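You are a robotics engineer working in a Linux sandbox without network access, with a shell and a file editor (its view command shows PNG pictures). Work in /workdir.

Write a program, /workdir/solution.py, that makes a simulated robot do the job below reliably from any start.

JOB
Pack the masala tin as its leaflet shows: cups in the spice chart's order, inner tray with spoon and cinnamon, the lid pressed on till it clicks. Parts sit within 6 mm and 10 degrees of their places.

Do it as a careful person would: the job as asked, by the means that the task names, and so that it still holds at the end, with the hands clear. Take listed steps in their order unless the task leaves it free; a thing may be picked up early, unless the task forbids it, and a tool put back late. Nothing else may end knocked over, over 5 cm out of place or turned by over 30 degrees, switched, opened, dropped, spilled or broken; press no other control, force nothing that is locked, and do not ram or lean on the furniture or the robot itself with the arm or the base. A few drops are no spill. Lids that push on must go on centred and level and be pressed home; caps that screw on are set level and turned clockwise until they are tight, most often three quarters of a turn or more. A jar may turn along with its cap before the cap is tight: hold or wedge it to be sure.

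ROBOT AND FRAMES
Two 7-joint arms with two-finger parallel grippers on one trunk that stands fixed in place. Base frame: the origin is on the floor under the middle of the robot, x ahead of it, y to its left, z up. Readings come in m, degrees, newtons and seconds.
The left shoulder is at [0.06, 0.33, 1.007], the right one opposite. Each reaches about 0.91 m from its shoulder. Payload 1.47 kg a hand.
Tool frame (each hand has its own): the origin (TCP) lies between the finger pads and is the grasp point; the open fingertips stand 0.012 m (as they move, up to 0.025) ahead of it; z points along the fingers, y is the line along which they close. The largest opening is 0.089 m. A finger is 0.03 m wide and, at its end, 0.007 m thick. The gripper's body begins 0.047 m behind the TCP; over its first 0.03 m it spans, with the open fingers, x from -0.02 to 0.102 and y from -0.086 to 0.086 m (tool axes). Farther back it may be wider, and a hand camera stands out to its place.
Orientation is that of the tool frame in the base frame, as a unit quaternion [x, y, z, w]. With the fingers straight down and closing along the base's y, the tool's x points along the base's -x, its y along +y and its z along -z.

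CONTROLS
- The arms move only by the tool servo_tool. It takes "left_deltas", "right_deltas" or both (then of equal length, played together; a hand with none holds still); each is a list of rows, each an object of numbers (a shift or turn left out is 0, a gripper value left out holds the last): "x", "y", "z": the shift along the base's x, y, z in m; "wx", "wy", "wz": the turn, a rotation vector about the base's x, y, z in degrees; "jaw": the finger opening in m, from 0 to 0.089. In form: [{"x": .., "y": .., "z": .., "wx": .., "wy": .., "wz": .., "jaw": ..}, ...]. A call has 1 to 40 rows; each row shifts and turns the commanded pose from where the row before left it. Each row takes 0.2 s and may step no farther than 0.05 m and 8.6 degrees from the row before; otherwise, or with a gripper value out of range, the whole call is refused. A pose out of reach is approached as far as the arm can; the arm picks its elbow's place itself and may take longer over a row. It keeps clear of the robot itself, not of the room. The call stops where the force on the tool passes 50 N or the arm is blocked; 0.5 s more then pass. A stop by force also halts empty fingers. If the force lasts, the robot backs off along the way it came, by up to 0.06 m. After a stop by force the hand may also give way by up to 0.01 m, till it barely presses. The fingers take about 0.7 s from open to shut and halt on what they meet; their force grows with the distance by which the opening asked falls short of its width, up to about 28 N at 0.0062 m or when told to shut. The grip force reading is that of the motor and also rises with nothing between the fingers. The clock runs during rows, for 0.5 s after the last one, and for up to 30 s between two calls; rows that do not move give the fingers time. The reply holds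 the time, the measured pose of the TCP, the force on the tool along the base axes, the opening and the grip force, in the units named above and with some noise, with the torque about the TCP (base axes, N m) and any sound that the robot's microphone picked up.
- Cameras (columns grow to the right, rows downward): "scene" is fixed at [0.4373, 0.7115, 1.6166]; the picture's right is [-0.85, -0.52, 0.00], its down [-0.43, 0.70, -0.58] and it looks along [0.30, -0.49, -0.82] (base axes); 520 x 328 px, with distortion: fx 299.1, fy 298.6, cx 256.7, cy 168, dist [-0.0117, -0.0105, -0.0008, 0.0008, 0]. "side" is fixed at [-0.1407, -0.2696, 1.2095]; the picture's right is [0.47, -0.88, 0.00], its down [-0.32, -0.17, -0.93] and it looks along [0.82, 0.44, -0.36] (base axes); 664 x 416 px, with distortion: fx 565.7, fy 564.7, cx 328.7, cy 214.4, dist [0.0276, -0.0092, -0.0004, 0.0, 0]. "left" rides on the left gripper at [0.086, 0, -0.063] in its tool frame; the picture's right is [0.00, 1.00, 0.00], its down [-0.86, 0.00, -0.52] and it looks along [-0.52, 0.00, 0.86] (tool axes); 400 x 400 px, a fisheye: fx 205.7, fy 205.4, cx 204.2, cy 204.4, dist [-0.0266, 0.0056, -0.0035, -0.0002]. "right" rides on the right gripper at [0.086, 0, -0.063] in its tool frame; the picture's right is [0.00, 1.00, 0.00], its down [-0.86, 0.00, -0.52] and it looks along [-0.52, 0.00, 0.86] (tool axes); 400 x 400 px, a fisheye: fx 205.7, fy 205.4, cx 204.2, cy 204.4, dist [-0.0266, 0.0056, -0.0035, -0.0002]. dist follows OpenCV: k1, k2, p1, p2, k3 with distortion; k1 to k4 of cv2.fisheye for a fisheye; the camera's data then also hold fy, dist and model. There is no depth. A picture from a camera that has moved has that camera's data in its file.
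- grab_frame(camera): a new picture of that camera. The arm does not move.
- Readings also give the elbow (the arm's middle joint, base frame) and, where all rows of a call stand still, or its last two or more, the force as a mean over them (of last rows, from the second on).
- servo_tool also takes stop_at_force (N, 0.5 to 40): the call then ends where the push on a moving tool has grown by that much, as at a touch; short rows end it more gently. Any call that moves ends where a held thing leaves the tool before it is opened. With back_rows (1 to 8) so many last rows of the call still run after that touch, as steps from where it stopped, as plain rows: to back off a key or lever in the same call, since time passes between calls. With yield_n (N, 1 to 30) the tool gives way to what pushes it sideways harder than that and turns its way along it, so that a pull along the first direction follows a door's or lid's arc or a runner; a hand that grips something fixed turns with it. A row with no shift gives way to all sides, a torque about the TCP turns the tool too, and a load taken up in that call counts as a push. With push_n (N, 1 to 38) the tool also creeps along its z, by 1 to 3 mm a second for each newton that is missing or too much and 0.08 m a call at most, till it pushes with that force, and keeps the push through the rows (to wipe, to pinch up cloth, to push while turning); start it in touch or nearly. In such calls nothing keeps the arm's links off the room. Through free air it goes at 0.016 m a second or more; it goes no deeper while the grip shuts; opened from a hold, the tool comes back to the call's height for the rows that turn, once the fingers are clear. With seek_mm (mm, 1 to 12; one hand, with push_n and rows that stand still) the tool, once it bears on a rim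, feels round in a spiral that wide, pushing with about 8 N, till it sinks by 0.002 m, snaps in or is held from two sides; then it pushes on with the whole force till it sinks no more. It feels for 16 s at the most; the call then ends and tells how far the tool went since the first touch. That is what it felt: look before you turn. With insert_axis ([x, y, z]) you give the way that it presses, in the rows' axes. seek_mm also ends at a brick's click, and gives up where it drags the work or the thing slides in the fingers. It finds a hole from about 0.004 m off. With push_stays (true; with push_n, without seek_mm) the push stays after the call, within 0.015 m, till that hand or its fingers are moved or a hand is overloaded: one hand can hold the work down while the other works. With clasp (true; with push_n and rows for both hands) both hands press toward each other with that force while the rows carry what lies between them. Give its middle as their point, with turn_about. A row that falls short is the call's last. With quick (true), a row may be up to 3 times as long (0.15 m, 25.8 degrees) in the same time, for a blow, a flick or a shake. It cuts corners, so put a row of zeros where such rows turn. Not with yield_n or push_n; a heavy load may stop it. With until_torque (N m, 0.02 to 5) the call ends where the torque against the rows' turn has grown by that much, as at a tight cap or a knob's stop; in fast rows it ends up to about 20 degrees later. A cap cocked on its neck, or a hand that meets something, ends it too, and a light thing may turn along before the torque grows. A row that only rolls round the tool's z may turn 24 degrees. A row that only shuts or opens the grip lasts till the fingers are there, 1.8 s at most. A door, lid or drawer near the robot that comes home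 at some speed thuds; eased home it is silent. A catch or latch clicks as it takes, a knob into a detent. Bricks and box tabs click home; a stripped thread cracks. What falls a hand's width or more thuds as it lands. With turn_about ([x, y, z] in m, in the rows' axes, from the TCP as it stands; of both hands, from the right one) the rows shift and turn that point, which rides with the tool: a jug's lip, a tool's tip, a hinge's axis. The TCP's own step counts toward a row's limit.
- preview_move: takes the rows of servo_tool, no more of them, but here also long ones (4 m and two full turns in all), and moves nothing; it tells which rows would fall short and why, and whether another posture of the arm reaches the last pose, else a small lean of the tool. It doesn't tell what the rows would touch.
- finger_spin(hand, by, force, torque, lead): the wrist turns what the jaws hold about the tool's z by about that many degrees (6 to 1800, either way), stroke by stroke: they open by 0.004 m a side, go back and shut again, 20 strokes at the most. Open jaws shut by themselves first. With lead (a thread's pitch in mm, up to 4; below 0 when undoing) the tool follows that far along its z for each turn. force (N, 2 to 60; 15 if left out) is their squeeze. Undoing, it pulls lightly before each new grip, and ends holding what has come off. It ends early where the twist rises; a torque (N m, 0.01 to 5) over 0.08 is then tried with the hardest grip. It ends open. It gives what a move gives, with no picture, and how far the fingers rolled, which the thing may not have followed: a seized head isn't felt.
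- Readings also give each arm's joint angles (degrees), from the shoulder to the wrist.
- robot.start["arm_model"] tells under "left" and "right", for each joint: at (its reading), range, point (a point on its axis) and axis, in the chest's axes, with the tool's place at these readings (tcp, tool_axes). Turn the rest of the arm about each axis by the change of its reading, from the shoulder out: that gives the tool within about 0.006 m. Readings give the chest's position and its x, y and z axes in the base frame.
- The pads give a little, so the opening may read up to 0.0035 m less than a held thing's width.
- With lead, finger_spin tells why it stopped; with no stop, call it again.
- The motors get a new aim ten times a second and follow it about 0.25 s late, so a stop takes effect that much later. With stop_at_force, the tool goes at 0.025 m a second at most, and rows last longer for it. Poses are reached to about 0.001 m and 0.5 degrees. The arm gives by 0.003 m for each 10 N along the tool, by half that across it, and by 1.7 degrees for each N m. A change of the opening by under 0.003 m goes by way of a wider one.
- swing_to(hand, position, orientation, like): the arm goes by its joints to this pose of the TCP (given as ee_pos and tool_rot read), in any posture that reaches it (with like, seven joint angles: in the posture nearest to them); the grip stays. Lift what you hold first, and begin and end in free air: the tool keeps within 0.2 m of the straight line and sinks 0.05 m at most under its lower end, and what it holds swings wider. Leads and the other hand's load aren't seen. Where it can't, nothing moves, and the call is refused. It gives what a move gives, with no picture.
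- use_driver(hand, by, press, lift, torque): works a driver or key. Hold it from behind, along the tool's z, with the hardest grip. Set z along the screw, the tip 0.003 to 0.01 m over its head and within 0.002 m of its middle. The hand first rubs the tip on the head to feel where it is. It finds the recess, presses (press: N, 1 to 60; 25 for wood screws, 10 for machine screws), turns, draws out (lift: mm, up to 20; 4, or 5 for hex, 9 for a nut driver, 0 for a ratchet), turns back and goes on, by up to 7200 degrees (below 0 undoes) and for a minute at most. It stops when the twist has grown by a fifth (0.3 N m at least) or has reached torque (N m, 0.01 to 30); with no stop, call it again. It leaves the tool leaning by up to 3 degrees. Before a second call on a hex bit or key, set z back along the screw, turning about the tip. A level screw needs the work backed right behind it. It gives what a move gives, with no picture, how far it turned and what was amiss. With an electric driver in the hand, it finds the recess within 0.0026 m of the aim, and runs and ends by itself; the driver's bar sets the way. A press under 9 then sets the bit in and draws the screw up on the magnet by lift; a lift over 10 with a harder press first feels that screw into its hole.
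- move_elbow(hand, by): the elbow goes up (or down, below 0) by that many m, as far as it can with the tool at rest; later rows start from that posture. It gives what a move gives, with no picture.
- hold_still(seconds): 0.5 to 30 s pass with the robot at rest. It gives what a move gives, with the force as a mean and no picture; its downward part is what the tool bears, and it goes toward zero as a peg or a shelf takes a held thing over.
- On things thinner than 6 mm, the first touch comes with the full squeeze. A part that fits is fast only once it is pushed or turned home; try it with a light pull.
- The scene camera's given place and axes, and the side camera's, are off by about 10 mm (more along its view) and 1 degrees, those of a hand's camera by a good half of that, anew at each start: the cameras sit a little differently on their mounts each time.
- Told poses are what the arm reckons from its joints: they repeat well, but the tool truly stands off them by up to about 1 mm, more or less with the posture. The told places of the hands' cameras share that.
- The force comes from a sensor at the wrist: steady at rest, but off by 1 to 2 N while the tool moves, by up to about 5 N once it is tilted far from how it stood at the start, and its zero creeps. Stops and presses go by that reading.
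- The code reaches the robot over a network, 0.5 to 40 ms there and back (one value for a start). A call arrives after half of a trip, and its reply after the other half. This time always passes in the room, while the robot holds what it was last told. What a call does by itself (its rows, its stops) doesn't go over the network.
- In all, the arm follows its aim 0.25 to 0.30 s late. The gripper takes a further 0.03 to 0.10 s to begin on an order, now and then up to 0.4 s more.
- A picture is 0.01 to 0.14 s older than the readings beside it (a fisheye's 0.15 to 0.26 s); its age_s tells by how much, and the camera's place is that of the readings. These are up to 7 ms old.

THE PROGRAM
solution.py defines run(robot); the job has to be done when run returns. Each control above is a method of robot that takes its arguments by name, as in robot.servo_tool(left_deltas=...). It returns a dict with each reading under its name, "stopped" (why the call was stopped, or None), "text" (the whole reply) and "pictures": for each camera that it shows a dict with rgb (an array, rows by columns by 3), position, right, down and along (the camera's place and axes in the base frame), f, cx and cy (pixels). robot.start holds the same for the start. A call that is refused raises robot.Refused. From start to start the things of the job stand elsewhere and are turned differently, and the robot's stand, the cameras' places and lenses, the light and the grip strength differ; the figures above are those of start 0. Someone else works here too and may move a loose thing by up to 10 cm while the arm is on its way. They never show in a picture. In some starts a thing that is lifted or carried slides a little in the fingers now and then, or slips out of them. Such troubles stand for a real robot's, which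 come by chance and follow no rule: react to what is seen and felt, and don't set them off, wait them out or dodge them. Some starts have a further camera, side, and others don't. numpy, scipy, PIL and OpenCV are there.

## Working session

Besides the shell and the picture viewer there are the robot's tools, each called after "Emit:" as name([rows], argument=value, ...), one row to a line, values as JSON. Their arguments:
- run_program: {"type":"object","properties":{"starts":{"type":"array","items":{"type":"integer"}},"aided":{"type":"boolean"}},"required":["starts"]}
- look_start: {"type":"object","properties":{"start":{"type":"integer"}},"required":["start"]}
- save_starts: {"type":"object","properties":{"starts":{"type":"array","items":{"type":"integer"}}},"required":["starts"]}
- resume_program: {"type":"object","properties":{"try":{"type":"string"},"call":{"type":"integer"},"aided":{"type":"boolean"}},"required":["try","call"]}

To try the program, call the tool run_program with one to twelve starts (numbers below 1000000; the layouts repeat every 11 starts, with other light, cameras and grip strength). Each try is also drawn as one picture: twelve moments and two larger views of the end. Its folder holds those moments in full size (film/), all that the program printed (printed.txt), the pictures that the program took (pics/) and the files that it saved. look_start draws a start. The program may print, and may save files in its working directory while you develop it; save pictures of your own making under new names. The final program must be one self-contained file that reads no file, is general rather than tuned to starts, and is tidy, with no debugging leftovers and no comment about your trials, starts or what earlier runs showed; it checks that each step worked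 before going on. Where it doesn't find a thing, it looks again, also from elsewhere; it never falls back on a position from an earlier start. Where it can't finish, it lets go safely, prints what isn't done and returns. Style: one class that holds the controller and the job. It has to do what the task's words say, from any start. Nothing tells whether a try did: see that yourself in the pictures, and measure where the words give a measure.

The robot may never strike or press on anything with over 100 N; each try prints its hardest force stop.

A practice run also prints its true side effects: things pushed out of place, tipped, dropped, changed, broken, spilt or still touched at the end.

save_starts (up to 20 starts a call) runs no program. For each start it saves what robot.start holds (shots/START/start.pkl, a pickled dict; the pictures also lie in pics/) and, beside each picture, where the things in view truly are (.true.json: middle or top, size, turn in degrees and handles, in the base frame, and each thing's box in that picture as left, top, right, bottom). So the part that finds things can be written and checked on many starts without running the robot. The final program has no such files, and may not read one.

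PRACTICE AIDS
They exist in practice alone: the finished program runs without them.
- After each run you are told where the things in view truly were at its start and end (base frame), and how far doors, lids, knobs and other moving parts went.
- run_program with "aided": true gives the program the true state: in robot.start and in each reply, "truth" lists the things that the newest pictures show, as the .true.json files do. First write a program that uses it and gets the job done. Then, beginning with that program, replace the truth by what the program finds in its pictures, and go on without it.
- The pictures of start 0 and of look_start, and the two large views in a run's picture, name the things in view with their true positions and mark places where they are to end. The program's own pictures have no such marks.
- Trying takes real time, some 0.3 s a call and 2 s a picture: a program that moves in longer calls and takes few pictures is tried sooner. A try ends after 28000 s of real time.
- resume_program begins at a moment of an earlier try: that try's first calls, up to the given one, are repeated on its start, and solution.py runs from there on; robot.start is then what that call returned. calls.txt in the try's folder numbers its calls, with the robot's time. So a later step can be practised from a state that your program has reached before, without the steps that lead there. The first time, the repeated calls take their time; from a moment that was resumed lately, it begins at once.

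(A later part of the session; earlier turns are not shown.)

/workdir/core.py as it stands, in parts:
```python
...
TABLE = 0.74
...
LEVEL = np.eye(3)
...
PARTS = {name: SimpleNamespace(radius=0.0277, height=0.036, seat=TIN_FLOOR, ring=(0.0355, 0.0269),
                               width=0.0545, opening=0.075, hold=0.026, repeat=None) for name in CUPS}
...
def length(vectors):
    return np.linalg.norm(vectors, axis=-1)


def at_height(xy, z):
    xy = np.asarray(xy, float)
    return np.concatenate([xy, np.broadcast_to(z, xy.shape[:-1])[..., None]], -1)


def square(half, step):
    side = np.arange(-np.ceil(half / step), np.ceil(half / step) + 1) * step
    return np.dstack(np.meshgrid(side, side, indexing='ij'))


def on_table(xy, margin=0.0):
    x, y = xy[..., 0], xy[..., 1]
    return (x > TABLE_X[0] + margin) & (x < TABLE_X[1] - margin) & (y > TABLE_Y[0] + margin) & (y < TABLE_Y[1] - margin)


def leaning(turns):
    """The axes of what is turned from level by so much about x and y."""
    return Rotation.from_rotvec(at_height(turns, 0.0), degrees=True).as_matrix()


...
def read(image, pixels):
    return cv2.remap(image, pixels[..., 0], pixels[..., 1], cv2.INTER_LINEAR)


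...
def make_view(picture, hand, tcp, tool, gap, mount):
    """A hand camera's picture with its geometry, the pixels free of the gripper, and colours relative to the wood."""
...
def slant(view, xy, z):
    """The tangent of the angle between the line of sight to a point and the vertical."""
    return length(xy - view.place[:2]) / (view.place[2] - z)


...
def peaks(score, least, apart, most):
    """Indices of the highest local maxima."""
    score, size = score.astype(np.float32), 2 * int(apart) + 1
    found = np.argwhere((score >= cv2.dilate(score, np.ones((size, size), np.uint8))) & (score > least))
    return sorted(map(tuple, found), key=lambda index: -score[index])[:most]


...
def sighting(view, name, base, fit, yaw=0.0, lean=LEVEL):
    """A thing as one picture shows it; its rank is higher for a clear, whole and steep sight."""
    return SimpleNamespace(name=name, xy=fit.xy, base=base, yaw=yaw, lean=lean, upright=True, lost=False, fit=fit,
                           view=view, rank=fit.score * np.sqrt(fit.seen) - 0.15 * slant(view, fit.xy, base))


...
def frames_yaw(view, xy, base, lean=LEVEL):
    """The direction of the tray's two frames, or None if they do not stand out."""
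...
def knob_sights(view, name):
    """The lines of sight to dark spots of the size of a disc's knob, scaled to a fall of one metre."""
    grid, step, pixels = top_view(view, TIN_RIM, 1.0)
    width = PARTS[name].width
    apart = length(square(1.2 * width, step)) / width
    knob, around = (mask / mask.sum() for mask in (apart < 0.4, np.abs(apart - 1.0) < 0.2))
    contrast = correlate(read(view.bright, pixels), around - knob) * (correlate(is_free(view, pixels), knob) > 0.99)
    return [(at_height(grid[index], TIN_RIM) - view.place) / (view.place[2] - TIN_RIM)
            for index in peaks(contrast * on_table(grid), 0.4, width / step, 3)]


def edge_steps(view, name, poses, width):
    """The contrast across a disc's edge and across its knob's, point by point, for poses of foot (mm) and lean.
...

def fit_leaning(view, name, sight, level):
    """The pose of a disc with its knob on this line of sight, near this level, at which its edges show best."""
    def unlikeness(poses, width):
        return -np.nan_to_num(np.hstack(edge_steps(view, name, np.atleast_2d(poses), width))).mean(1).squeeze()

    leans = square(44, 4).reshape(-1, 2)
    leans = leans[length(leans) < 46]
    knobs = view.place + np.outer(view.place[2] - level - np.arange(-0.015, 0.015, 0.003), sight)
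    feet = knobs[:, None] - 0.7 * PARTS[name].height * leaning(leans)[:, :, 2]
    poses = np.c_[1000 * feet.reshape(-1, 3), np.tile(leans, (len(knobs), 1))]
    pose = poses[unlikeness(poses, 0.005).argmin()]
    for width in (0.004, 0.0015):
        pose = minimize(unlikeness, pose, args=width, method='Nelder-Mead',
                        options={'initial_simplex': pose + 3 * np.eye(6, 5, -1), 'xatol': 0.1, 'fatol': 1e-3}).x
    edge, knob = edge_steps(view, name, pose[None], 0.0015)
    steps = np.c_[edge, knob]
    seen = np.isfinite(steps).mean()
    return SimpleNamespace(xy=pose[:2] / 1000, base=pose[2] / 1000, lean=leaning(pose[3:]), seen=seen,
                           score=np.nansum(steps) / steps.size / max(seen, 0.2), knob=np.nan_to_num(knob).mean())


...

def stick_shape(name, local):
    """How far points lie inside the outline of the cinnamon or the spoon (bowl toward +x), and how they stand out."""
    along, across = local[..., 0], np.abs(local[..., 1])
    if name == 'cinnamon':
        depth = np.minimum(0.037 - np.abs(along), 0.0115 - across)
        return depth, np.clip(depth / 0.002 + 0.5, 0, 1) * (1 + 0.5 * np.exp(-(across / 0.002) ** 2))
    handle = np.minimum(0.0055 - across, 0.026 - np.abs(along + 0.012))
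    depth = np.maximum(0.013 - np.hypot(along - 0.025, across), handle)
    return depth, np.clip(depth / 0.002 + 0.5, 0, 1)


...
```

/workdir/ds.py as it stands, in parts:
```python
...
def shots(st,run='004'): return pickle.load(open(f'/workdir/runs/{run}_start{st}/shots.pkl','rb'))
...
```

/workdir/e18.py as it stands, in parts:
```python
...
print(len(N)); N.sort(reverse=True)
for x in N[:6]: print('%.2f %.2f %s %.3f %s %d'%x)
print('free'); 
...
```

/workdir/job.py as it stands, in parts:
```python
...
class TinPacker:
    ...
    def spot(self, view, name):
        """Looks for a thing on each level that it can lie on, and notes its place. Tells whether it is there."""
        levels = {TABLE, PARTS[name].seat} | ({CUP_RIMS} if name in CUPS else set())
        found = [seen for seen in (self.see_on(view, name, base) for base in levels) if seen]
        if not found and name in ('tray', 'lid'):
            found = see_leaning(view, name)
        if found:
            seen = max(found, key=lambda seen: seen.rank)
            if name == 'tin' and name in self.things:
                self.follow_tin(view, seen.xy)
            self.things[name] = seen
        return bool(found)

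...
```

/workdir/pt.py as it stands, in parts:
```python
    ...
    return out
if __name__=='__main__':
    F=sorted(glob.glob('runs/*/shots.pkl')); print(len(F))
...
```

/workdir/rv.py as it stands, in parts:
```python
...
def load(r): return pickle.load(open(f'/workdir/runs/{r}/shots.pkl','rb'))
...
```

Emit:
run_program(starts=[1,3,4,7,9,10], aided=true)

```text
start 1: the program ran to its end; ended at 671 s after 319 calls; force stops 0; side effects: none; picture: runs/041_start1/film.png
truly, at the start (base frame, m): masala tin middle [0.702, 0.151, 0.771], turned -83.0 degrees; salt cup middle [0.583, -0.11, 0.758], turned -105.0 degrees; turmeric cup middle [0.611, 0.403, 0.758], turned -102.0 degrees; mustard seed cup middle [0.561, 0.317, 0.758], turned -100.0 degrees; chilli powder cup middle [0.601, -0.008, 0.758], turned -105.0 degrees; cardamom cup middle [0.602, 0.515, 0.758], turned -78.0 degrees; clove cup middle [0.564, -0.241, 0.758], turned -98.0 degrees; coriander seed cup middle [0.758, 0.531, 0.758], turned -107.0 degrees; inner tray middle [0.789, 0.376, 0.749], turned -79.0 degrees; spice spoon middle [0.73, -0.234, 0.745], turned -103.0 degrees; cinnamon stick middle [0.75, -0.306, 0.746], turned -105.0 degrees; masala tin lid middle [0.777, -0.083, 0.759], turned -94.0 degrees
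truly, at the end (base frame, m): masala tin middle [0.702, 0.152, 0.771], turned -83.0 degrees; salt cup middle [0.702, 0.152, 0.762], turned -84.0 degrees; turmeric cup middle [0.76, 0.152, 0.762], turned -107.0 degrees; mustard seed cup middle [0.732, 0.201, 0.762], turned -41.0 degrees; chilli powder cup middle [0.674, 0.201, 0.762], turned -133.0 degrees; cardamom cup middle [0.644, 0.152, 0.762], turned -100.0 degrees; clove cup middle [0.673, 0.102, 0.762], turned 14.0 degrees; coriander seed cup middle [0.734, 0.102, 0.762], turned 177.0 degrees; inner tray middle [0.702, 0.153, 0.789], turned -90.0 degrees; spice spoon middle [0.702, 0.195, 0.788], turned -89.0 degrees; cinnamon stick middle [0.703, 0.111, 0.789], turned -89.0 degrees; masala tin lid middle [0.702, 0.152, 0.81], turned -47.0 degrees
Taking it up anew: laid on the rim.
Taking it up anew: laid on the rim.
Taking it up anew: laid on the rim.
Taking it up anew: laid on the rim.
Taking it up anew: laid on the rim.
The tin is packed and its lid has clicked.

start 3: the program ran to its end; ended at 1097 s after 527 calls; force stops 0; side effects: none; picture: runs/041_start3/film.png
truly, at the start (base frame, m): masala tin middle [0.747, 0.14, 0.771], turned -101.0 degrees; salt cup middle [0.585, -0.143, 0.758], turned -104.0 degrees; turmeric cup middle [0.595, 0.422, 0.758], turned -109.0 degrees; mustard seed cup middle [0.579, 0.222, 0.758], turned -99.0 degrees; chilli powder cup middle [0.614, -0.034, 0.758], turned -91.0 degrees; cardamom cup middle [0.576, 0.519, 0.758], turned -90.0 degrees; clove cup middle [0.614, -0.267, 0.758], turned -58.0 degrees; coriander seed cup middle [0.813, 0.497, 0.758], turned -103.0 degrees; inner tray middle [0.768, 0.353, 0.749], turned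 -93.0 degrees; spice spoon middle [0.747, -0.223, 0.745], turned -82.0 degrees; cinnamon stick middle [0.723, -0.324, 0.746], turned -84.0 degrees; masala tin lid middle [0.785, -0.088, 0.759], turned -90.0 degrees
truly, at the end (base frame, m): masala tin middle [0.749, 0.143, 0.771], turned -102.0 degrees; salt cup middle [0.749, 0.142, 0.762], turned -81.0 degrees; turmeric cup middle [0.808, 0.142, 0.762], turned -108.0 degrees; mustard seed cup middle [0.779, 0.193, 0.762], turned -34.0 degrees; chilli powder cup middle [0.72, 0.192, 0.762], turned -119.0 degrees; cardamom cup middle [0.692, 0.144, 0.762], turned -107.0 degrees; clove cup middle [0.718, 0.094, 0.762], turned 60.0 degrees; coriander seed cup middle [0.778, 0.092, 0.762], turned -173.0 degrees; inner tray middle [0.748, 0.144, 0.789], turned -91.0 degrees; spice spoon middle [0.749, 0.186, 0.788], turned -91.0 degrees; cinnamon stick middle [0.747, 0.101, 0.789], turned -91.0 degrees; masala tin lid middle [0.749, 0.143, 0.81], turned -29.0 degrees; masala leaflet middle [0.991, 0.35, 0.873], turned -88.0 degrees
Taking it up anew: the turmeric lies otherwise than planned for.
Taking it up anew: the turmeric lies otherwise than planned for.
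Taking it up anew: laid on the rim.
Taking it up anew: laid on the rim.
Taking it up anew: laid on the rim.
Taking it up anew: laid on the rim.
Taking it up anew: the tray is not where it was.
Taking it up anew: the tray is not where it was.
Taking it up anew: the tray is not where it was.
Taking it up anew: the tray is not where it was.
Taking it up anew: the tray does not go in.
Taking it up anew: the spoon does not go in.
Taking it up anew: laid on the rim.
Taking it up anew: laid on the rim.
Taking it up anew: the lid lies otherwise than planned for.
Taking it up anew: the lid lies otherwise than planned for.
Taking it up anew: laid on the rim.
Taking it up anew: the lid slipped out of the fingers.
The tin is packed and its lid has clicked.

start 4: the program ran to its end; ended at 1009 s after 498 calls; force stops 0; side effects: none; picture: runs/041_start4/film.png
truly, at the start (base frame, m): masala tin middle [0.688, 0.145, 0.771], turned -77.0 degrees; salt cup middle [0.594, -0.14, 0.758], turned -69.0 degrees; turmeric cup middle [0.577, 0.39, 0.758], turned -91.0 degrees; mustard seed cup middle [0.562, 0.307, 0.758], turned -90.0 degrees; chilli powder cup middle [0.574, -0.035, 0.758], turned -77.0 degrees; cardamom cup middle [0.558, 0.501, 0.758], turned -112.0 degrees; clove cup middle [0.6, -0.269, 0.758], turned -68.0 degrees; coriander seed cup middle [0.655, 0.562, 0.758], turned -111.0 degrees; inner tray middle [0.755, 0.377, 0.749], turned -91.0 degrees; spice spoon middle [0.73, -0.23, 0.745], turned -92.0 degrees; cinnamon stick middle [0.757, -0.316, 0.746], turned -101.0 degrees; masala tin lid middle [0.761, -0.091, 0.759], turned -88.0 degrees
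truly, at the end (base frame, m): masala tin middle [0.738, 0.111, 0.771], turned -78.0 degrees; salt cup middle [0.738, 0.11, 0.762], turned -69.0 degrees; turmeric cup middle [0.796, 0.111, 0.762], turned -102.0 degrees; mustard seed cup middle [0.767, 0.162, 0.762], turned -50.0 degrees; chilli powder cup middle [0.71, 0.161, 0.762], turned -96.0 degrees; clove cup middle [0.708, 0.06, 0.762], turned 54.0 degrees; coriander seed cup middle [0.767, 0.06, 0.762], turned 166.0 degrees; inner tray middle [0.739, 0.11, 0.789], turned -89.0 degrees; spice spoon middle [0.737, 0.151, 0.788], turned -89.0 degrees; cinnamon stick middle [0.74, 0.068, 0.789], turned -88.0 degrees; masala tin lid middle [0.738, 0.111, 0.81], turned -37.0 degrees
Taking it up anew: the tin is not where it was.
Taking it up anew: the salt slipped out of the fingers.
Taking it up anew: the tray slipped out of the fingers.
Taking it up anew: laid on the rim.
Taking it up anew: laid on the rim.
Taking it up anew: laid on the rim.
Taking it up anew: the tray slipped out of the fingers.
Taking it up anew: the tray slipped out of the fingers.
Taking it up anew: laid on the rim.
Taking it up anew: laid on the rim.
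Taking it up anew: laid on the rim.
Taking it up anew: laid on the rim.
Taking it up anew: laid on the rim.
The tin is packed and its lid has clicked.

start 7: the program ran to its end; ended at 928 s after 455 calls; force stops 0; side effects: none; picture: runs/041_start7/film.png
truly, at the start (base frame, m): masala tin middle [0.748, 0.141, 0.771], turned -82.0 degrees; salt cup middle [0.548, -0.15, 0.758], turned -83.0 degrees; turmeric cup middle [0.563, 0.407, 0.758], turned -107.0 degrees; mustard seed cup middle [0.592, 0.297, 0.758], turned -64.0 degrees; chilli powder cup middle [0.571, 0.069, 0.758], turned -86.0 degrees; cardamom cup middle [0.569, 0.513, 0.758], turned -104.0 degrees; clove cup middle [0.637, -0.138, 0.758], turned -73.0 degrees; coriander seed cup middle [0.707, 0.58, 0.758], turned -124.0 degrees; inner tray middle [0.782, 0.35, 0.749], turned -88.0 degrees; spice spoon middle [0.639, -0.234, 0.745], turned -96.0 degrees; cinnamon stick middle [0.771, -0.228, 0.746], turned -100.0 degrees; masala tin lid middle [0.795, -0.093, 0.759], turned -88.0 degrees
truly, at the end (base frame, m): masala tin middle [0.749, 0.141, 0.771], turned -82.0 degrees; salt cup middle [0.748, 0.141, 0.762], turned -49.0 degrees; turmeric cup middle [0.804, 0.141, 0.762], turned -113.0 degrees; mustard seed cup middle [0.776, 0.191, 0.762], turned -6.0 degrees; chilli powder cup middle [0.72, 0.19, 0.762], turned -119.0 degrees; cardamom cup middle [0.69, 0.141, 0.762], turned -123.0 degrees; clove cup middle [0.719, 0.091, 0.762], turned 21.0 degrees; coriander seed cup middle [0.776, 0.091, 0.762], turned 157.0 degrees; inner tray middle [0.749, 0.143, 0.789], turned -90.0 degrees; spice spoon middle [0.748, 0.183, 0.788], turned -89.0 degrees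; cinnamon stick middle [0.748, 0.101, 0.789], turned -89.0 degrees; masala tin lid middle [0.749, 0.141, 0.81], turned -35.0 degrees
Taking it up anew: laid on the rim.
Taking it up anew: laid on the rim.
Taking it up anew: the tray lies otherwise than planned for.
Taking it up anew: laid on the rim.
Taking it up anew: the left arm fell short (None).
Taking it up anew: laid on the rim.
Taking it up anew: the cinnamon slipped out of the fingers.
Taking it up anew: the lid slipped out of the fingers.
Taking it up anew: laid on the rim.
Taking it up anew: laid on the rim.
Taking it up anew: laid on the rim.
Taking it up anew: laid on the rim.
The tin is packed and its lid has clicked.

start 9: the program ran to its end; ended at 747 s after 364 calls; force stops 0; side effects: none; picture: runs/041_start9/film.png
truly, at the start (base frame, m): masala tin middle [0.732, 0.152, 0.771], turned -80.0 degrees; salt cup middle [0.592, -0.129, 0.758], turned -96.0 degrees; turmeric cup middle [0.588, 0.424, 0.758], turned -111.0 degrees; mustard seed cup middle [0.578, 0.282, 0.758], turned -96.0 degrees; chilli powder cup middle [0.573, -0.011, 0.758], turned -74.0 degrees; cardamom cup middle [0.579, 0.548, 0.758], turned -123.0 degrees; clove cup middle [0.621, -0.241, 0.758], turned -94.0 degrees; coriander seed cup middle [0.685, 0.52, 0.758], turned -72.0 degrees; inner tray middle [0.733, 0.359, 0.749], turned -90.0 degrees; spice spoon middle [0.752, -0.228, 0.745], turned -79.0 degrees; cinnamon stick middle [0.721, -0.296, 0.746], turned -85.0 degrees; masala tin lid middle [0.783, -0.085, 0.759], turned -96.0 degrees
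truly, at the end (base frame, m): masala tin middle [0.732, 0.152, 0.771], turned -80.0 degrees; salt cup middle [0.73, 0.15, 0.762], turned -71.0 degrees; turmeric cup middle [0.789, 0.151, 0.762], turned -119.0 degrees; mustard seed cup middle [0.758, 0.202, 0.762], turned -28.0 degrees; chilli powder cup middle [0.703, 0.202, 0.762], turned -97.0 degrees; cardamom cup middle [0.673, 0.152, 0.762], turned -144.0 degrees; clove cup middle [0.7, 0.102, 0.762], turned 22.0 degrees; coriander seed cup middle [0.761, 0.101, 0.762], turned -149.0 degrees; inner tray middle [0.732, 0.152, 0.789], turned -90.0 degrees; spice spoon middle [0.734, 0.192, 0.788], turned -90.0 degrees; cinnamon stick middle [0.732, 0.108, 0.789], turned -90.0 degrees; masala tin lid middle [0.732, 0.152, 0.81], turned -70.0 degrees
Taking it up anew: laid on the rim.
Taking it up anew: laid on the rim.
Taking it up anew: the tray lies otherwise than planned for.
Taking it up anew: laid on the rim.
Taking it up anew: laid on the rim.
Taking it up anew: laid on the rim.
Taking it up anew: laid on the rim.
The tin is packed and its lid has clicked.

start 10: the program ran to its end; ended at 1006 s after 489 calls; force stops 0; side effects: none; picture: runs/041_start10/film.png
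truly, at the start (base frame, m): masala tin middle [0.735, 0.16, 0.771], turned -104.0 degrees; salt cup middle [0.558, -0.11, 0.758], turned -99.0 degrees; turmeric cup middle [0.591, 0.4, 0.758], turned -102.0 degrees; mustard seed cup middle [0.57, 0.3, 0.758], turned -84.0 degrees; chilli powder cup middle [0.566, 0.063, 0.758], turned -93.0 degrees; cardamom cup middle [0.573, 0.515, 0.758], turned -94.0 degrees; clove cup middle [0.548, -0.218, 0.758], turned -87.0 degrees; coriander seed cup middle [0.779, 0.538, 0.758], turned -92.0 degrees; inner tray middle [0.754, 0.387, 0.749], turned -81.0 degrees; spice spoon middle [0.725, -0.226, 0.745], turned -60.0 degrees; cinnamon stick middle [0.576, -0.307, 0.746], turned -90.0 degrees; masala tin lid middle [0.77, -0.076, 0.759], turned -88.0 degrees
truly, at the end (base frame, m): masala tin middle [0.736, 0.16, 0.771], turned -103.0 degrees; salt cup middle [0.737, 0.159, 0.762], turned -82.0 degrees; turmeric cup middle [0.795, 0.16, 0.762], turned -115.0 degrees; mustard seed cup middle [0.764, 0.211, 0.762], turned -17.0 degrees; chilli powder cup middle [0.706, 0.209, 0.762], turned -126.0 degrees; cardamom cup middle [0.678, 0.159, 0.762], turned -109.0 degrees; clove cup middle [0.706, 0.11, 0.762], turned 23.0 degrees; coriander seed cup middle [0.766, 0.109, 0.762], turned -167.0 degrees; inner tray middle [0.737, 0.161, 0.789], turned -89.0 degrees; spice spoon middle [0.735, 0.202, 0.788], turned -88.0 degrees; cinnamon stick middle [0.737, 0.119, 0.789], turned -88.0 degrees; masala tin lid middle [0.736, 0.16, 0.81], turned -51.0 degrees; masala leaflet middle [0.991, 0.324, 0.873], turned -85.0 degrees
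Taking it up anew: the salt slipped out of the fingers.
Taking it up anew: laid on the rim.
Taking it up anew: the fingers met something on the way to the tray.
Taking it up anew: laid on the rim.
Taking it up anew: laid on the rim.
Taking it up anew: laid on the rim.
Taking it up anew: laid on the rim.
Taking it up anew: laid on the rim.
Taking it up anew: laid on the rim.
Taking it up anew: the lid slipped out of the fingers.
Taking it up anew: laid on the rim.
Taking it up anew: the lid slipped out of the fingers.
Taking it up anew: the lid slipped out of the fingers.
The tin is packed and its lid has clicked.
```

```bash
cd /workdir && awk '/LAY tray/{f=1} f' runs/041_start3/log.txt | grep -v '^\S* \S*   stop\|PUTDOWN' | cut -c1-170 | head -120
```

```text
[176 t355] LAY tray d 160 a 124
[177 t357] !! laid on the rim
[177 t357] SEARCH tray
[179 t359]   ~moved tray [0.768, 0.353, 0.749] -> [0.655, 0.276, 0.781] yaw -93.0 -92.0 tilt 23
[179 t359]   spot tray #37 true tilt 23 L err [ 0.9 -2.5 -0.5] tilt 19 score 1.00
[179 t359] PICK tray left yaw 1 tilt 0 room 37  [0.657, 0.271]
[181 t362]   spot tray #38 true tilt 23 L err [ 2.3 -0.8  0.3] tilt 22 score 0.98
[190 t388] PICK tray left yaw 0 tilt 4 room 48  [0.661, 0.32]
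[192 t389]   ~moved tray [0.655, 0.276, 0.781] -> [0.66, 0.32, 0.749] yaw -92.0 -90.0 tilt 0
[199 t404] LAY tray d 81 a 140
[200 t406] !! laid on the rim
[200 t406] SEARCH tray
[202 t408]   ~moved tray [0.66, 0.32, 0.749] -> [0.685, 0.193, 0.811] yaw -90.0 -90.0 tilt 0
[202 t408]   spot tray #40 true tilt 0 L err [-0.9  0.6  0.6] tilt 1 score 0.97
[202 t408] PICK tray left yaw 0 tilt 0 room 1000  [0.684, 0.193]
[204 t412]   spot tray #41 true tilt 0 L err [ 0.4  1.  -4.5] tilt 6 score 0.84
[213 t435] PICK tray left yaw 0 tilt 4 room 32  [0.621, 0.299]
[223 t452] LAY tray d 60 a 91
[224 t455] !! laid on the rim
[224 t455] SEARCH tray
[226 t456]   ~moved tray [0.62, 0.299, 0.749] -> [0.745, 0.2, 0.811] yaw -90.0 -90.0 tilt 0
[226 t456]   spot tray #43 true tilt 0 L err [-0.5  0.2  0.9] tilt 1 score 1.00
[226 t456] PICK tray left yaw 1 tilt 2 room 1000  [0.745, 0.2]
[228 t460]   spot tray #44 true tilt 0 L err [ 2.4  0.2 -0.2] tilt 4 score 0.99
[239 t487] PICK tray left yaw 0 tilt 4 room 52  [0.701, 0.34]
[249 t506] LAY tray d 18 a 165
[250 t508] !! laid on the rim
[250 t508] SEARCH tray
[252 t509]   ~moved chilli [0.716, 0.189, 0.762] -> [0.717, 0.193, 0.762] yaw -118.0 -119.0 tilt 0
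[252 t509]   ~moved cardamom [0.69, 0.139, 0.762] -> [0.69, 0.144, 0.762] yaw -105.0 -107.0 tilt 0
[252 t509]   ~moved clove [0.717, 0.09, 0.762] -> [0.715, 0.094, 0.762] yaw 62.0 60.0 tilt 0
[252 t509]   ~moved tray [0.696, 0.339, 0.749] -> [0.728, 0.152, 0.811] yaw -90.0 -101.0 tilt 10
[252 t509]   spot tray #46 true tilt 10 L err [-0.5  0.7  0.6] tilt 10 score 0.96
[252 t509] PICK tray left yaw -10 tilt 12 room 1000  [0.726, 0.153]
[254 t513]   spot tray #47 true tilt 10 NOT SEEN
[254 t513] !! the tray is not where it was
[254 t513] SEARCH tray
[256 t517]   spot tray #48 true tilt 10 L err [-0.5  0.8  0.9] tilt 9 score 0.94
[256 t517] PICK tray left yaw -10 tilt 12 room 1000  [0.726, 0.153]
[258 t520]   spot tray #49 true tilt 10 NOT SEEN
[258 t520] !! the tray is not where it was
[258 t520] SEARCH tray
[260 t524]   spot tray #50 true tilt 10 L err [-0.6  0.   0.4] tilt 9 score 0.96
[260 t524] PICK tray left yaw -10 tilt 12 room 1000  [0.726, 0.153]
[262 t528]   spot tray #51 true tilt 10 NOT SEEN
[262 t528] !! the tray is not where it was
[262 t528] SEARCH tray
[264 t531]   spot tray #52 true tilt 10 L err [-0.9 -0.3  0.7] tilt 9 score 0.94
[264 t531] PICK tray left yaw -10 tilt 10 room 1000  [0.726, 0.152]
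[266 t535]   spot tray #53 true tilt 10 NOT SEEN
[266 t535] !! the tray is not where it was
[266 t535] SEARCH tray
[268 t538]   spot tray #54 true tilt 10 L err [-0.2  0.3  0.9] tilt 9 score 0.94
[268 t538] PICK tray left yaw -10 tilt 10 room 1000  [0.727, 0.153]
[270 t542]   spot tray #55 true tilt 10 L err [ 0.7 -0.2 -1. ] tilt 13 score 0.96
[282 t570] PICK tray left yaw 0 tilt 4 room 47  [0.661, 0.319]
[292 t586]   hold tray #57 applied [-0.4  0.   0.6] true [-0.  -0.7  0.5] 0 gap 0.0176
[294 t591] !! the tray does not go in
[305 t612] PICK tray left yaw 0 tilt 4 room 45  [0.66, 0.32]
[316 t631]   hold tray #60 applied [ 0.2  0.  -0.8] true [ 0.8 -0.1 -2.2] 0 gap 0.0176
[322 t643] CHECK tray #61  s0.97 [ 0.4 -0.2] yaw -0 true [ 1. -1.] 0.789 0 -1.0 tinerr [-0.3 -0.3]
[322 t643] PICK cinnamon right yaw 6 tilt 0 room 38  [0.723, -0.326]
[333 t671] PICK cinnamon left yaw 0 tilt 6 room 23  [0.619, 0.001]
[336 t678]   ~moved cinnamon [0.723, -0.324, 0.746] -> [0.62, 0.001, 0.746] yaw -84.0 -90.0 tilt 0
[348 t702] CHECK cinnamon #65  s0.96 [ 0.9 -2.2] yaw -1 true [-0.1 -0.9] 0.789 0 -1.0 tinerr [-0.4 -0.4]
[348 t702] PICK spoon right yaw 8 tilt 0 room 10  [0.748, -0.224]
[360 t732] PICK spoon left yaw 0 tilt 0 room 17  [0.621, -0.001]
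[363 t738]   ~moved spoon [0.747, -0.223, 0.745] -> [0.622, -0.001, 0.745] yaw -82.0 -90.0 tilt 0
[371 t758] !! the spoon does not go in
[378 t772] PICK spoon left yaw 0 tilt 0 room 12  [0.7, 0.3]
[395 t804] CHECK spoon #72  s0.95 [0.3 0.2] yaw 0 true [-1.7  0.3] 0.788 0 -1.0 tinerr [-0.8 -0.2]
[395 t804] PICK lid right yaw 18 tilt 14 room 79  [0.784, -0.088]
[408 t834] PICK lid left yaw -32 tilt 4 room 49  [0.62, -0.02]
[411 t840]   ~moved lid [0.785, -0.088, 0.759] -> [0.621, -0.02, 0.759] yaw -90.0 -80.0 tilt 0
[417 t853] LAY lid d 109 a 254
[418 t856] !! laid on the rim
[418 t856] SEARCH lid
[420 t857]   ~moved lid [0.621, -0.02, 0.759] -> [0.711, 0.026, 0.795] yaw -80.0 -61.0 tilt 24
[420 t857]   spot lid #75 true tilt 24 L err [-0.4  0.  -0.3] tilt 23 score 0.75
[420 t857] PICK lid right yaw 29 tilt 0 room 9  [0.713, 0.033]
[423 t865]   spot lid #76 true tilt 24 L err [1.2 1.  0.9] tilt 22 score 0.83
[432 t890] PICK lid left yaw -32 tilt 4 room 49  [0.619, -0.02]
[435 t897]   ~moved lid [0.711, 0.026, 0.795] -> [0.618, -0.02, 0.759] yaw -61.0 -63.0 tilt 0
[441 t911] LAY lid d 20 a 166
[442 t913] !! laid on the rim
[442 t913] SEARCH lid
[445 t916]   ~moved lid [0.618, -0.02, 0.759] -> [0.724, 0.148, 0.818] yaw -63.0 -47.0 tilt 7
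[445 t916]   spot lid #78 true tilt 7 L err [1.  0.6 1.8] tilt 8 score 0.94
[445 t916] PICK lid left yaw -15 tilt 0 room 36  [0.728, 0.148]
[447 t919]   spot lid #79 true tilt 7 flat err [ 6.9  0.6 -7. ] tilt 0 score 0.69
[447 t919] !! the lid lies otherwise than planned for
[447 t919] PICK lid left yaw -15 tilt 4 room 21  [0.731, 0.149]
[449 t921]   spot lid #80 true tilt 7 L err [ 4.  -0.2  1.7] tilt 5 score 0.89
[449 t921] !! the lid lies otherwise than planned for
[449 t921] PICK lid left yaw -15 tilt 0 room 39  [0.73, 0.148]
[451 t924]   spot lid #81 true tilt 7 L err [ 4.4 -0.6  1.6] tilt 5 score 0.91
[460 t947] PICK lid left yaw -1 tilt 4 room 44  [0.64, 0.32]
[462 t948]   ~moved lid [0.724, 0.148, 0.818] -> [0.637, 0.32, 0.759] yaw -47.0 -33.0 tilt 0
[470 t966] LAY lid d 91 a 249
[471 t968] !! laid on the rim
[471 t968] SEARCH lid
[474 t971]   ~moved lid [0.637, 0.32, 0.759] -> [0.702, 0.027, 0.795] yaw -33.0 -47.0 tilt 24
[474 t971]   spot lid #83 true tilt 24 L err [-0.1  1.6  1.1] tilt 24 score 0.70
[474 t971] PICK lid right yaw 30 tilt 0 room 10  [0.705, 0.036]
[477 t979]   spot lid #84 true tilt 24 L err [ 1.3  1.7 -0.3] tilt 21 score 0.84
[486 t1004] PICK lid left yaw -32 tilt 4 room 50  [0.62, -0.02]
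[489 t1012]   ~moved lid [0.702, 0.027, 0.795] -> [0.616, -0.022, 0.759] yaw -47.0 -50.0 tilt 0
[495 t1025] !! the lid slipped out of the fingers
[495 t1025] SEARCH lid
[497 t1027]   ~moved lid [0.616, -0.022, 0.759] -> [0.64, 0.061, 0.793] yaw -50.0 -42.0 tilt 22
[497 t1027]   spot lid #86 true tilt 22 L err [ 1.4  1.4 -1.9] tilt 20 score 0.77
[497 t1027] PICK lid right yaw 34 tilt 0 room 30  [0.647, 0.066]
[500 t1035]   spot lid #87 true tilt 22 L err [ 1.   0.7 -2.9] tilt 20 score 0.80
[509 t1061] PICK lid left yaw -32 tilt 4 room 49  [0.62, -0.02]
[512 t1067]   ~moved lid [0.64, 0.061, 0.793] -> [0.621, -0.019, 0.759] yaw -42.0 -47.0 tilt 0
[518 t1080]   hold lid #89 applied [0. 0. 0.] true [ 0.6 -0.4 -0.5] 0 gap 0.0295
[525 t1096] END cpu 115
```

```bash
cd /workdir && grep -B9 -A8 'fell short' runs/041_start7/log.txt | cut -c1-190; echo ----; grep -B8 -A8 'met something' runs/041_start10/log.txt | cut -c1-190
```

```text
[190 t380] !! the tray lies otherwise than planned for
[190 t380] PICK tray left yaw -6 tilt 4 room 26  [0.616, 0.3]
[200 t398] LAY tray d 20 a 87
[201 t400] !! laid on the rim
[201 t400] SEARCH tray
[203 t402]   ~moved tray [0.616, 0.3, 0.749] -> [0.747, 0.161, 0.811] yaw -95.0 -89.0 tilt 0
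[203 t402]   spot tray #40 true tilt 0 L err [-0.   0.4 -0.2] tilt 2 score 0.99
[203 t402] PICK tray left yaw 2 tilt 6 room 34  [0.747, 0.161]
[205 t405]   spot tray #41 true tilt 0 L err [ 1.6 -0.  -6.8] tilt 9 score 0.82
[208 t411] !! the left arm fell short (None)
[208 t411] SEARCH tray
[210 t413]   spot tray #42 true tilt 0 L err [-0.7 -0.1  0.4] tilt 1 score 0.99
[210 t413] PICK tray left yaw 2 tilt 4 room 35  [0.746, 0.161]
[212 t417]   spot tray #43 true tilt 0 L err [ 1.1 -0.4 -1.6] tilt 4 score 0.95
[216 t423]   stop row 23 (left hand): F was asked; the commanded pose now lies /27  [0.7483, 0.1608, 0.8338] [-0.8, 0.5, 1.0] gap 0.036 
[219 t432] PUTDOWN
[221 t435]   stop row 21 (left hand): F was asked; the commanded pose now lies /22  [0.6595, 0.3205, 0.7743] [-0.5, -0.1, -0.1] gap 0.0176 foot 0.7427
[223 t443] PICK tray left yaw 0 tilt 4 room 47  [0.661, 0.32]
----
[183 t367] LAY tray d 92 a 88
[184 t369] !! laid on the rim
[184 t369] SEARCH tray
[186 t371]   ~moved tray [0.754, 0.387, 0.749] -> [0.741, 0.238, 0.811] yaw -81.0 -90.0 tilt 0
[186 t371]   spot tray #36 true tilt 0 L err [-0.7  1.2  0.9] tilt 2 score 1.00
[186 t371] PICK tray left yaw 0 tilt 0 room 1000  [0.74, 0.239]
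[188 t375]   spot tray #37 true tilt 0 L err [ 1.8  1.3 -5.3] tilt 7 score 0.79
[190 t378]   stop row 19 (left hand): F was asked; the commanded pose now lies /27  [0.742, 0.2349, 0.8371] [0.2, 0.4, 1.3] gap 0.0356 
[191 t384] !! the fingers met something on the way to the tray
[191 t384] SEARCH tray
[194 t387]   spot tray #38 true tilt 0 L err [ 0.5 -0.9  0.5] tilt 1 score 1.00
[194 t387] PICK tray left yaw 0 tilt 0 room 7  [0.741, 0.237]
[196 t391]   spot tray #39 true tilt 0 L err [1.8 0.8 1.6] tilt 1 score 0.92
[198 t394]   stop row 22 (left hand): F was asked; the commanded pose now lies /27  [0.7445, 0.2396, 0.8345] [0.3, 0.0, 1.2] gap 0.0364 
[201 t403] PUTDOWN
[203 t406]   stop row 21 (left hand): F was asked; the commanded pose now lies /22  [0.7006, 0.3595, 0.775] [0.2, 0.1, -0.1] gap 0.0176 foot 0.7444
[205 t414] PICK tray left yaw 0 tilt 0 room 49  [0.7, 0.36]
```

```bash
cd /workdir && cat > lv2.py <<'EOF'
import pickle,numpy as np
exec(open('core.py').read())
from PIL import Image
np.set_printoptions(precision=2,suppress=True,linewidth=200)
ims=[]
for r,i in (('3',47),('3',55),('7',41)):
    s=pickle.load(open(f'runs/041_start{r}/shots.pkl','rb'))[i]; v=make_view(*s['shot'],s['mount']); t=s['T']['tray']; ims.append(s['shot'][0]['rgb'])
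    print(r,i,t['centre'],t['tilt'],len(knob_sights(v,'tray')))
    for a in knob_sights(v,'tray'):
        for b in TABLE+np.array([0.03,0.06,0.09]):
            f=fit_leaning(v,'tray',a,b)
            if f.score>0.5: print('   score %.2f knob %.2f seen %.2f slant %.2f'%(f.score,f.knob,f.seen,slant(v,f.xy,f.base)),(at_height(f.xy,f.base)+f.lean[:,2]*0.0095-t['centre'])*1e3,'tilt %.0f'%np.degrees(np.arccos(f.lean[2,2])),frames_yaw(v,f.xy,f.base,f.lean))
Image.fromarray(np.hstack(ims).astype(np.uint8)).resize((1800,600),Image.LANCZOS).save('v/a.png')
EOF
python lv2.py
```

```text
3 47 [0.728, 0.152, 0.811] 10 3
   score 0.86 knob 0.60 seen 0.63 slant 0.96 [  55.79 -224.53  -50.75] tilt 8 None
   score 0.87 knob 0.60 seen 0.61 slant 0.96 [  57.68 -218.57  -43.5 ] tilt 5 None
   score 0.53 knob 0.81 seen 0.59 slant 0.95 [  70.76 -159.45   13.93] tilt 28 None
3 55 [0.728, 0.152, 0.811] 10 3
   score 0.88 knob 0.63 seen 0.63 slant 0.97 [  54.97 -223.78  -52.39] tilt 5 None
   score 0.86 knob 0.58 seen 0.63 slant 0.97 [  57.78 -218.5   -46.19] tilt 7 None
   score 0.55 knob 0.85 seen 0.59 slant 0.96 [  72.22 -153.74   15.64] tilt 31 None
   score 0.96 knob 0.96 seen 0.87 slant 0.53 [ 0.74 -0.18 -0.99] tilt 13 -10.5
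   score 0.87 knob 0.98 seen 0.85 slant 0.53 [ 1.56  0.32 -0.63] tilt 17 -10.0
7 41 [0.747, 0.161, 0.811] 0 3
   score 0.58 knob 0.62 seen 0.85 slant 0.45 [ -5.71  -1.91 -20.37] tilt 4 0.5
   score 0.74 knob 0.75 seen 0.87 slant 0.45 [ 1.09  0.03 -1.42] tilt 6 1.5
   score 0.82 knob 0.69 seen 0.87 slant 0.45 [ 1.56 -0.03 -6.81] tilt 9 0.0
   score 0.72 knob 0.70 seen 0.88 slant 1.09 [  48.5  -232.35  -45.38] tilt 4 None
   score 0.82 knob 0.64 seen 0.79 slant 1.10 [  51.2  -228.67  -40.37] tilt 1 None
```

View /workdir/v/a.png

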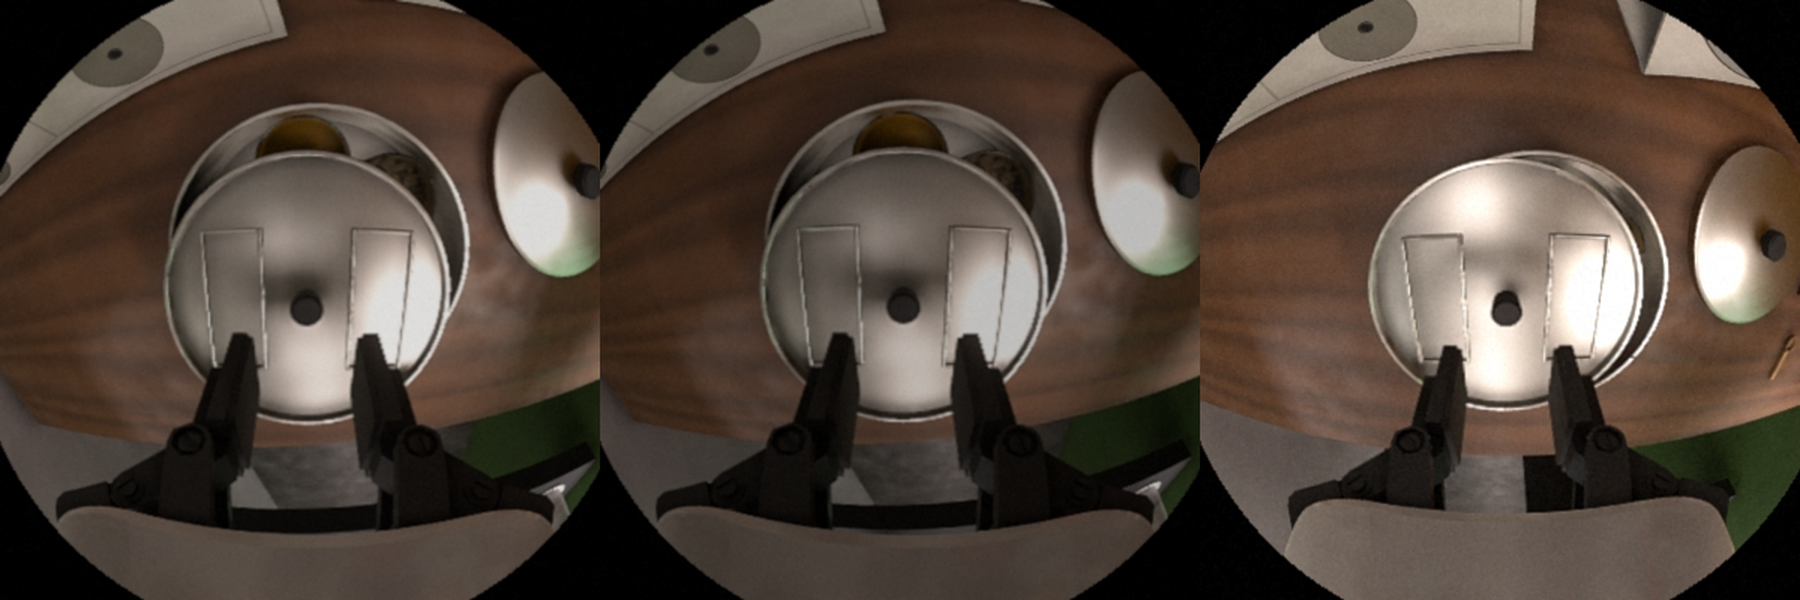

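```bash
cd /workdir && python - <<'EOF'
s=open('core.py').read()
a=s.index('def fit_leaning('); b=s.index('def stick_shape(')
new='''def leaning_poses(view, name, sight, level):
    """Poses that a disc can have with its knob on this line of sight and near this level."""
    leans = square(44, 4).reshape(-1, 2)
    leans = leans[length(leans) < 46]
    knobs = view.place + np.outer(view.place[2] - level - np.arange(-0.015, 0.015, 0.003), sight)
    feet = knobs[:, None] - 0.7 * PARTS[name].height * leaning(leans)[:, :, 2]
    return np.c_[1000 * feet.reshape(-1, 3), np.tile(leans, (len(knobs), 1))]


def fit_leaning(view, name, guesses):
    """The pose of a disc, near one of those guessed, at which its edges show best."""
    def unlikeness(poses, width):
        return -np.nan_to_num(np.hstack(edge_steps(view, name, np.atleast_2d(poses), width))).mean(1).squeeze()

    pose = guesses[unlikeness(guesses, 0.005).argmin()]
    for width in (0.004, 0.0015) if len(guesses) > 1 else (0.0015,):
        pose = minimize(unlikeness, pose, args=width, method='Nelder-Mead',
                        options={'initial_simplex': pose + 3 * np.eye(6, 5, -1), 'xatol': 0.1, 'fatol': 1e-3}).x
    edge, knob = edge_steps(view, name, pose[None], 0.0015)
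    steps = np.c_[edge, knob]
    seen = np.isfinite(steps).mean()
    return SimpleNamespace(pose=pose, xy=pose[:2] / 1000, base=pose[2] / 1000, lean=leaning(pose[3:]), seen=seen,
                           score=np.nansum(steps) / steps.size / max(seen, 0.2), knob=np.nan_to_num(knob).mean())


def see_leaning(view, name, known):
    """Sightings of the tray or the lid lying askew, as it does on the tin's rim: a dark knob with an edge round it."""
    found, guesses = [], [known.fit.pose[None]] if known and known.lean is not LEVEL else []
    for sight, level in itertools.product(knob_sights(view, name), TABLE + np.array([0.03, 0.06, 0.09])):
        guesses.append(leaning_poses(view, name, sight, level))
    for fit in (fit_leaning(view, name, poses) for poses in guesses):
        if fit.score > 0.63 and fit.seen > 0.7 and fit.knob > 0.3 and slant(view, fit.xy, fit.base) < 0.8:
            yaw = frames_yaw(view, fit.xy, fit.base, fit.lean) if name == 'tray' else 0.0
            if yaw is not None:
                found.append(sighting(view, name, fit.base, fit, yaw, fit.lean))
    return found


'''
s=s[:a]+new+s[b:]
old="for index in peaks(contrast * on_table(grid), 0.4, width / step, 3)]"
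assert old in s
s=s.replace(old,"for index in peaks(contrast * on_table(grid), 0.4, width / step, 5)]")
open('core.py','w').write(s)
j=open('job.py').read()
j=j.replace("found = see_leaning(view, name)","found = see_leaning(view, name, self.things.get(name))")
open('job.py','w').write(j)
EOF
cat > ln5.py <<'EOF'
import pickle,glob,numpy as np,multiprocessing as mp,time
exec(open('core.py').read()); cv2.setNumThreads(1)
np.set_printoptions(precision=1,suppress=True,linewidth=200)
def one(f):
    out=[]; known={}; last={}
    for i,s in enumerate(pickle.load(open(f,'rb'))):
        n=s.get('spot')
        if not n: continue
        t=s['T'][n]; tin=s['T']['tin']['centre']
        if t['centre'][2]<0.765 or (t['tilt']<2 and length(np.subtract(t['centre'],tin)[:2])<0.004): known.pop(n,None); continue
        v=make_view(*s['shot'],s['mount']); t0=time.process_time()
        x=max(see_leaning(v,n,known.get(n)),key=lambda x:x.rank,default=None)
        sl=slant(v,np.array(t['centre'][:2]),t['centre'][2])
        if x:
            known[n]=x; e=(at_height(x.xy,x.base)+x.lean[:,2]*PARTS[n].height/2-t['centre'])*1e3
            out.append((f[5:16],i,n,'pick' in s['where'],sl,x.fit.score,e,np.degrees(np.arccos(x.lean[2,2]))-t['tilt'],time.process_time()-t0))
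        else: out.append((f[5:16],i,n,'pick' in s['where'],sl,0,None,0,time.process_time()-t0))
    return out
if __name__=='__main__':
    R=sum(mp.Pool(2).map(one,sorted(glob.glob('runs/04[01]_*/shots.pkl')),1),[])
    for n in ('tray','lid'):
        for hover in (False,True):
            A=[r for r in R if r[2]==n and r[3]==hover]; G=[r for r in A if r[6] is not None]; E=np.array([np.r_[r[6],r[7]] for r in G])
            print(n,'hover' if hover else 'search',len(A),'seen',len(G),'mean',E.mean(0),'sd',E.std(0),'cpu %.1f'%max(r[8] for r in A))
    for r in R:
        if (r[6] is None and r[4]<0.6) or (r[6] is not None and (length(r[6])>5 or abs(r[7])>6)): print(r[:4],'%.2f %.2f'%r[4:6],r[6],'%.0f'%r[7])
EOF
time python ln5.py
```

```text
tray search 47 seen 47 mean [-0.1 -0.5  0.2 -1.1] sd [1.2 1.2 2.3 2.6] cpu 4.5
tray hover 46 seen 46 mean [ 1.3 -0.6 -0.4  0.4] sd [1.1 0.9 2.  3.1] cpu 4.5
lid search 76 seen 73 mean [ 0.1  0.9 -1.3 -1.4] sd [1.5 1.4 1.3 1.5] cpu 3.2
lid hover 58 seen 58 mean [ 1.7  0.4 -1.6 -2. ] sd [1.1 1.1 1.3 1.2] cpu 3.9
('040_start0/', 54, 'lid', False) 0.14 0.71 [-1.3  5.4  1.1] -3
('040_start0/', 61, 'lid', False) 0.07 0.77 [-1.7  5.2 -1.4] -3
('040_start0/', 62, 'lid', False) 0.18 0.72 [-2.1  4.8 -1.6] -3
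('040_start9/', 36, 'tray', False) 0.03 1.00 [ 0.4 -1.9 10. ] -8
('041_start9/', 37, 'tray', False) 0.02 1.00 [-0.4 -1.4 10.2] -8
('041_start9/', 38, 'tray', True) 0.54 0.94 [ 6.3 -1.4 11.6] -6
real	4m29.061s
user	7m59.510s
sys	0m50.331s
```

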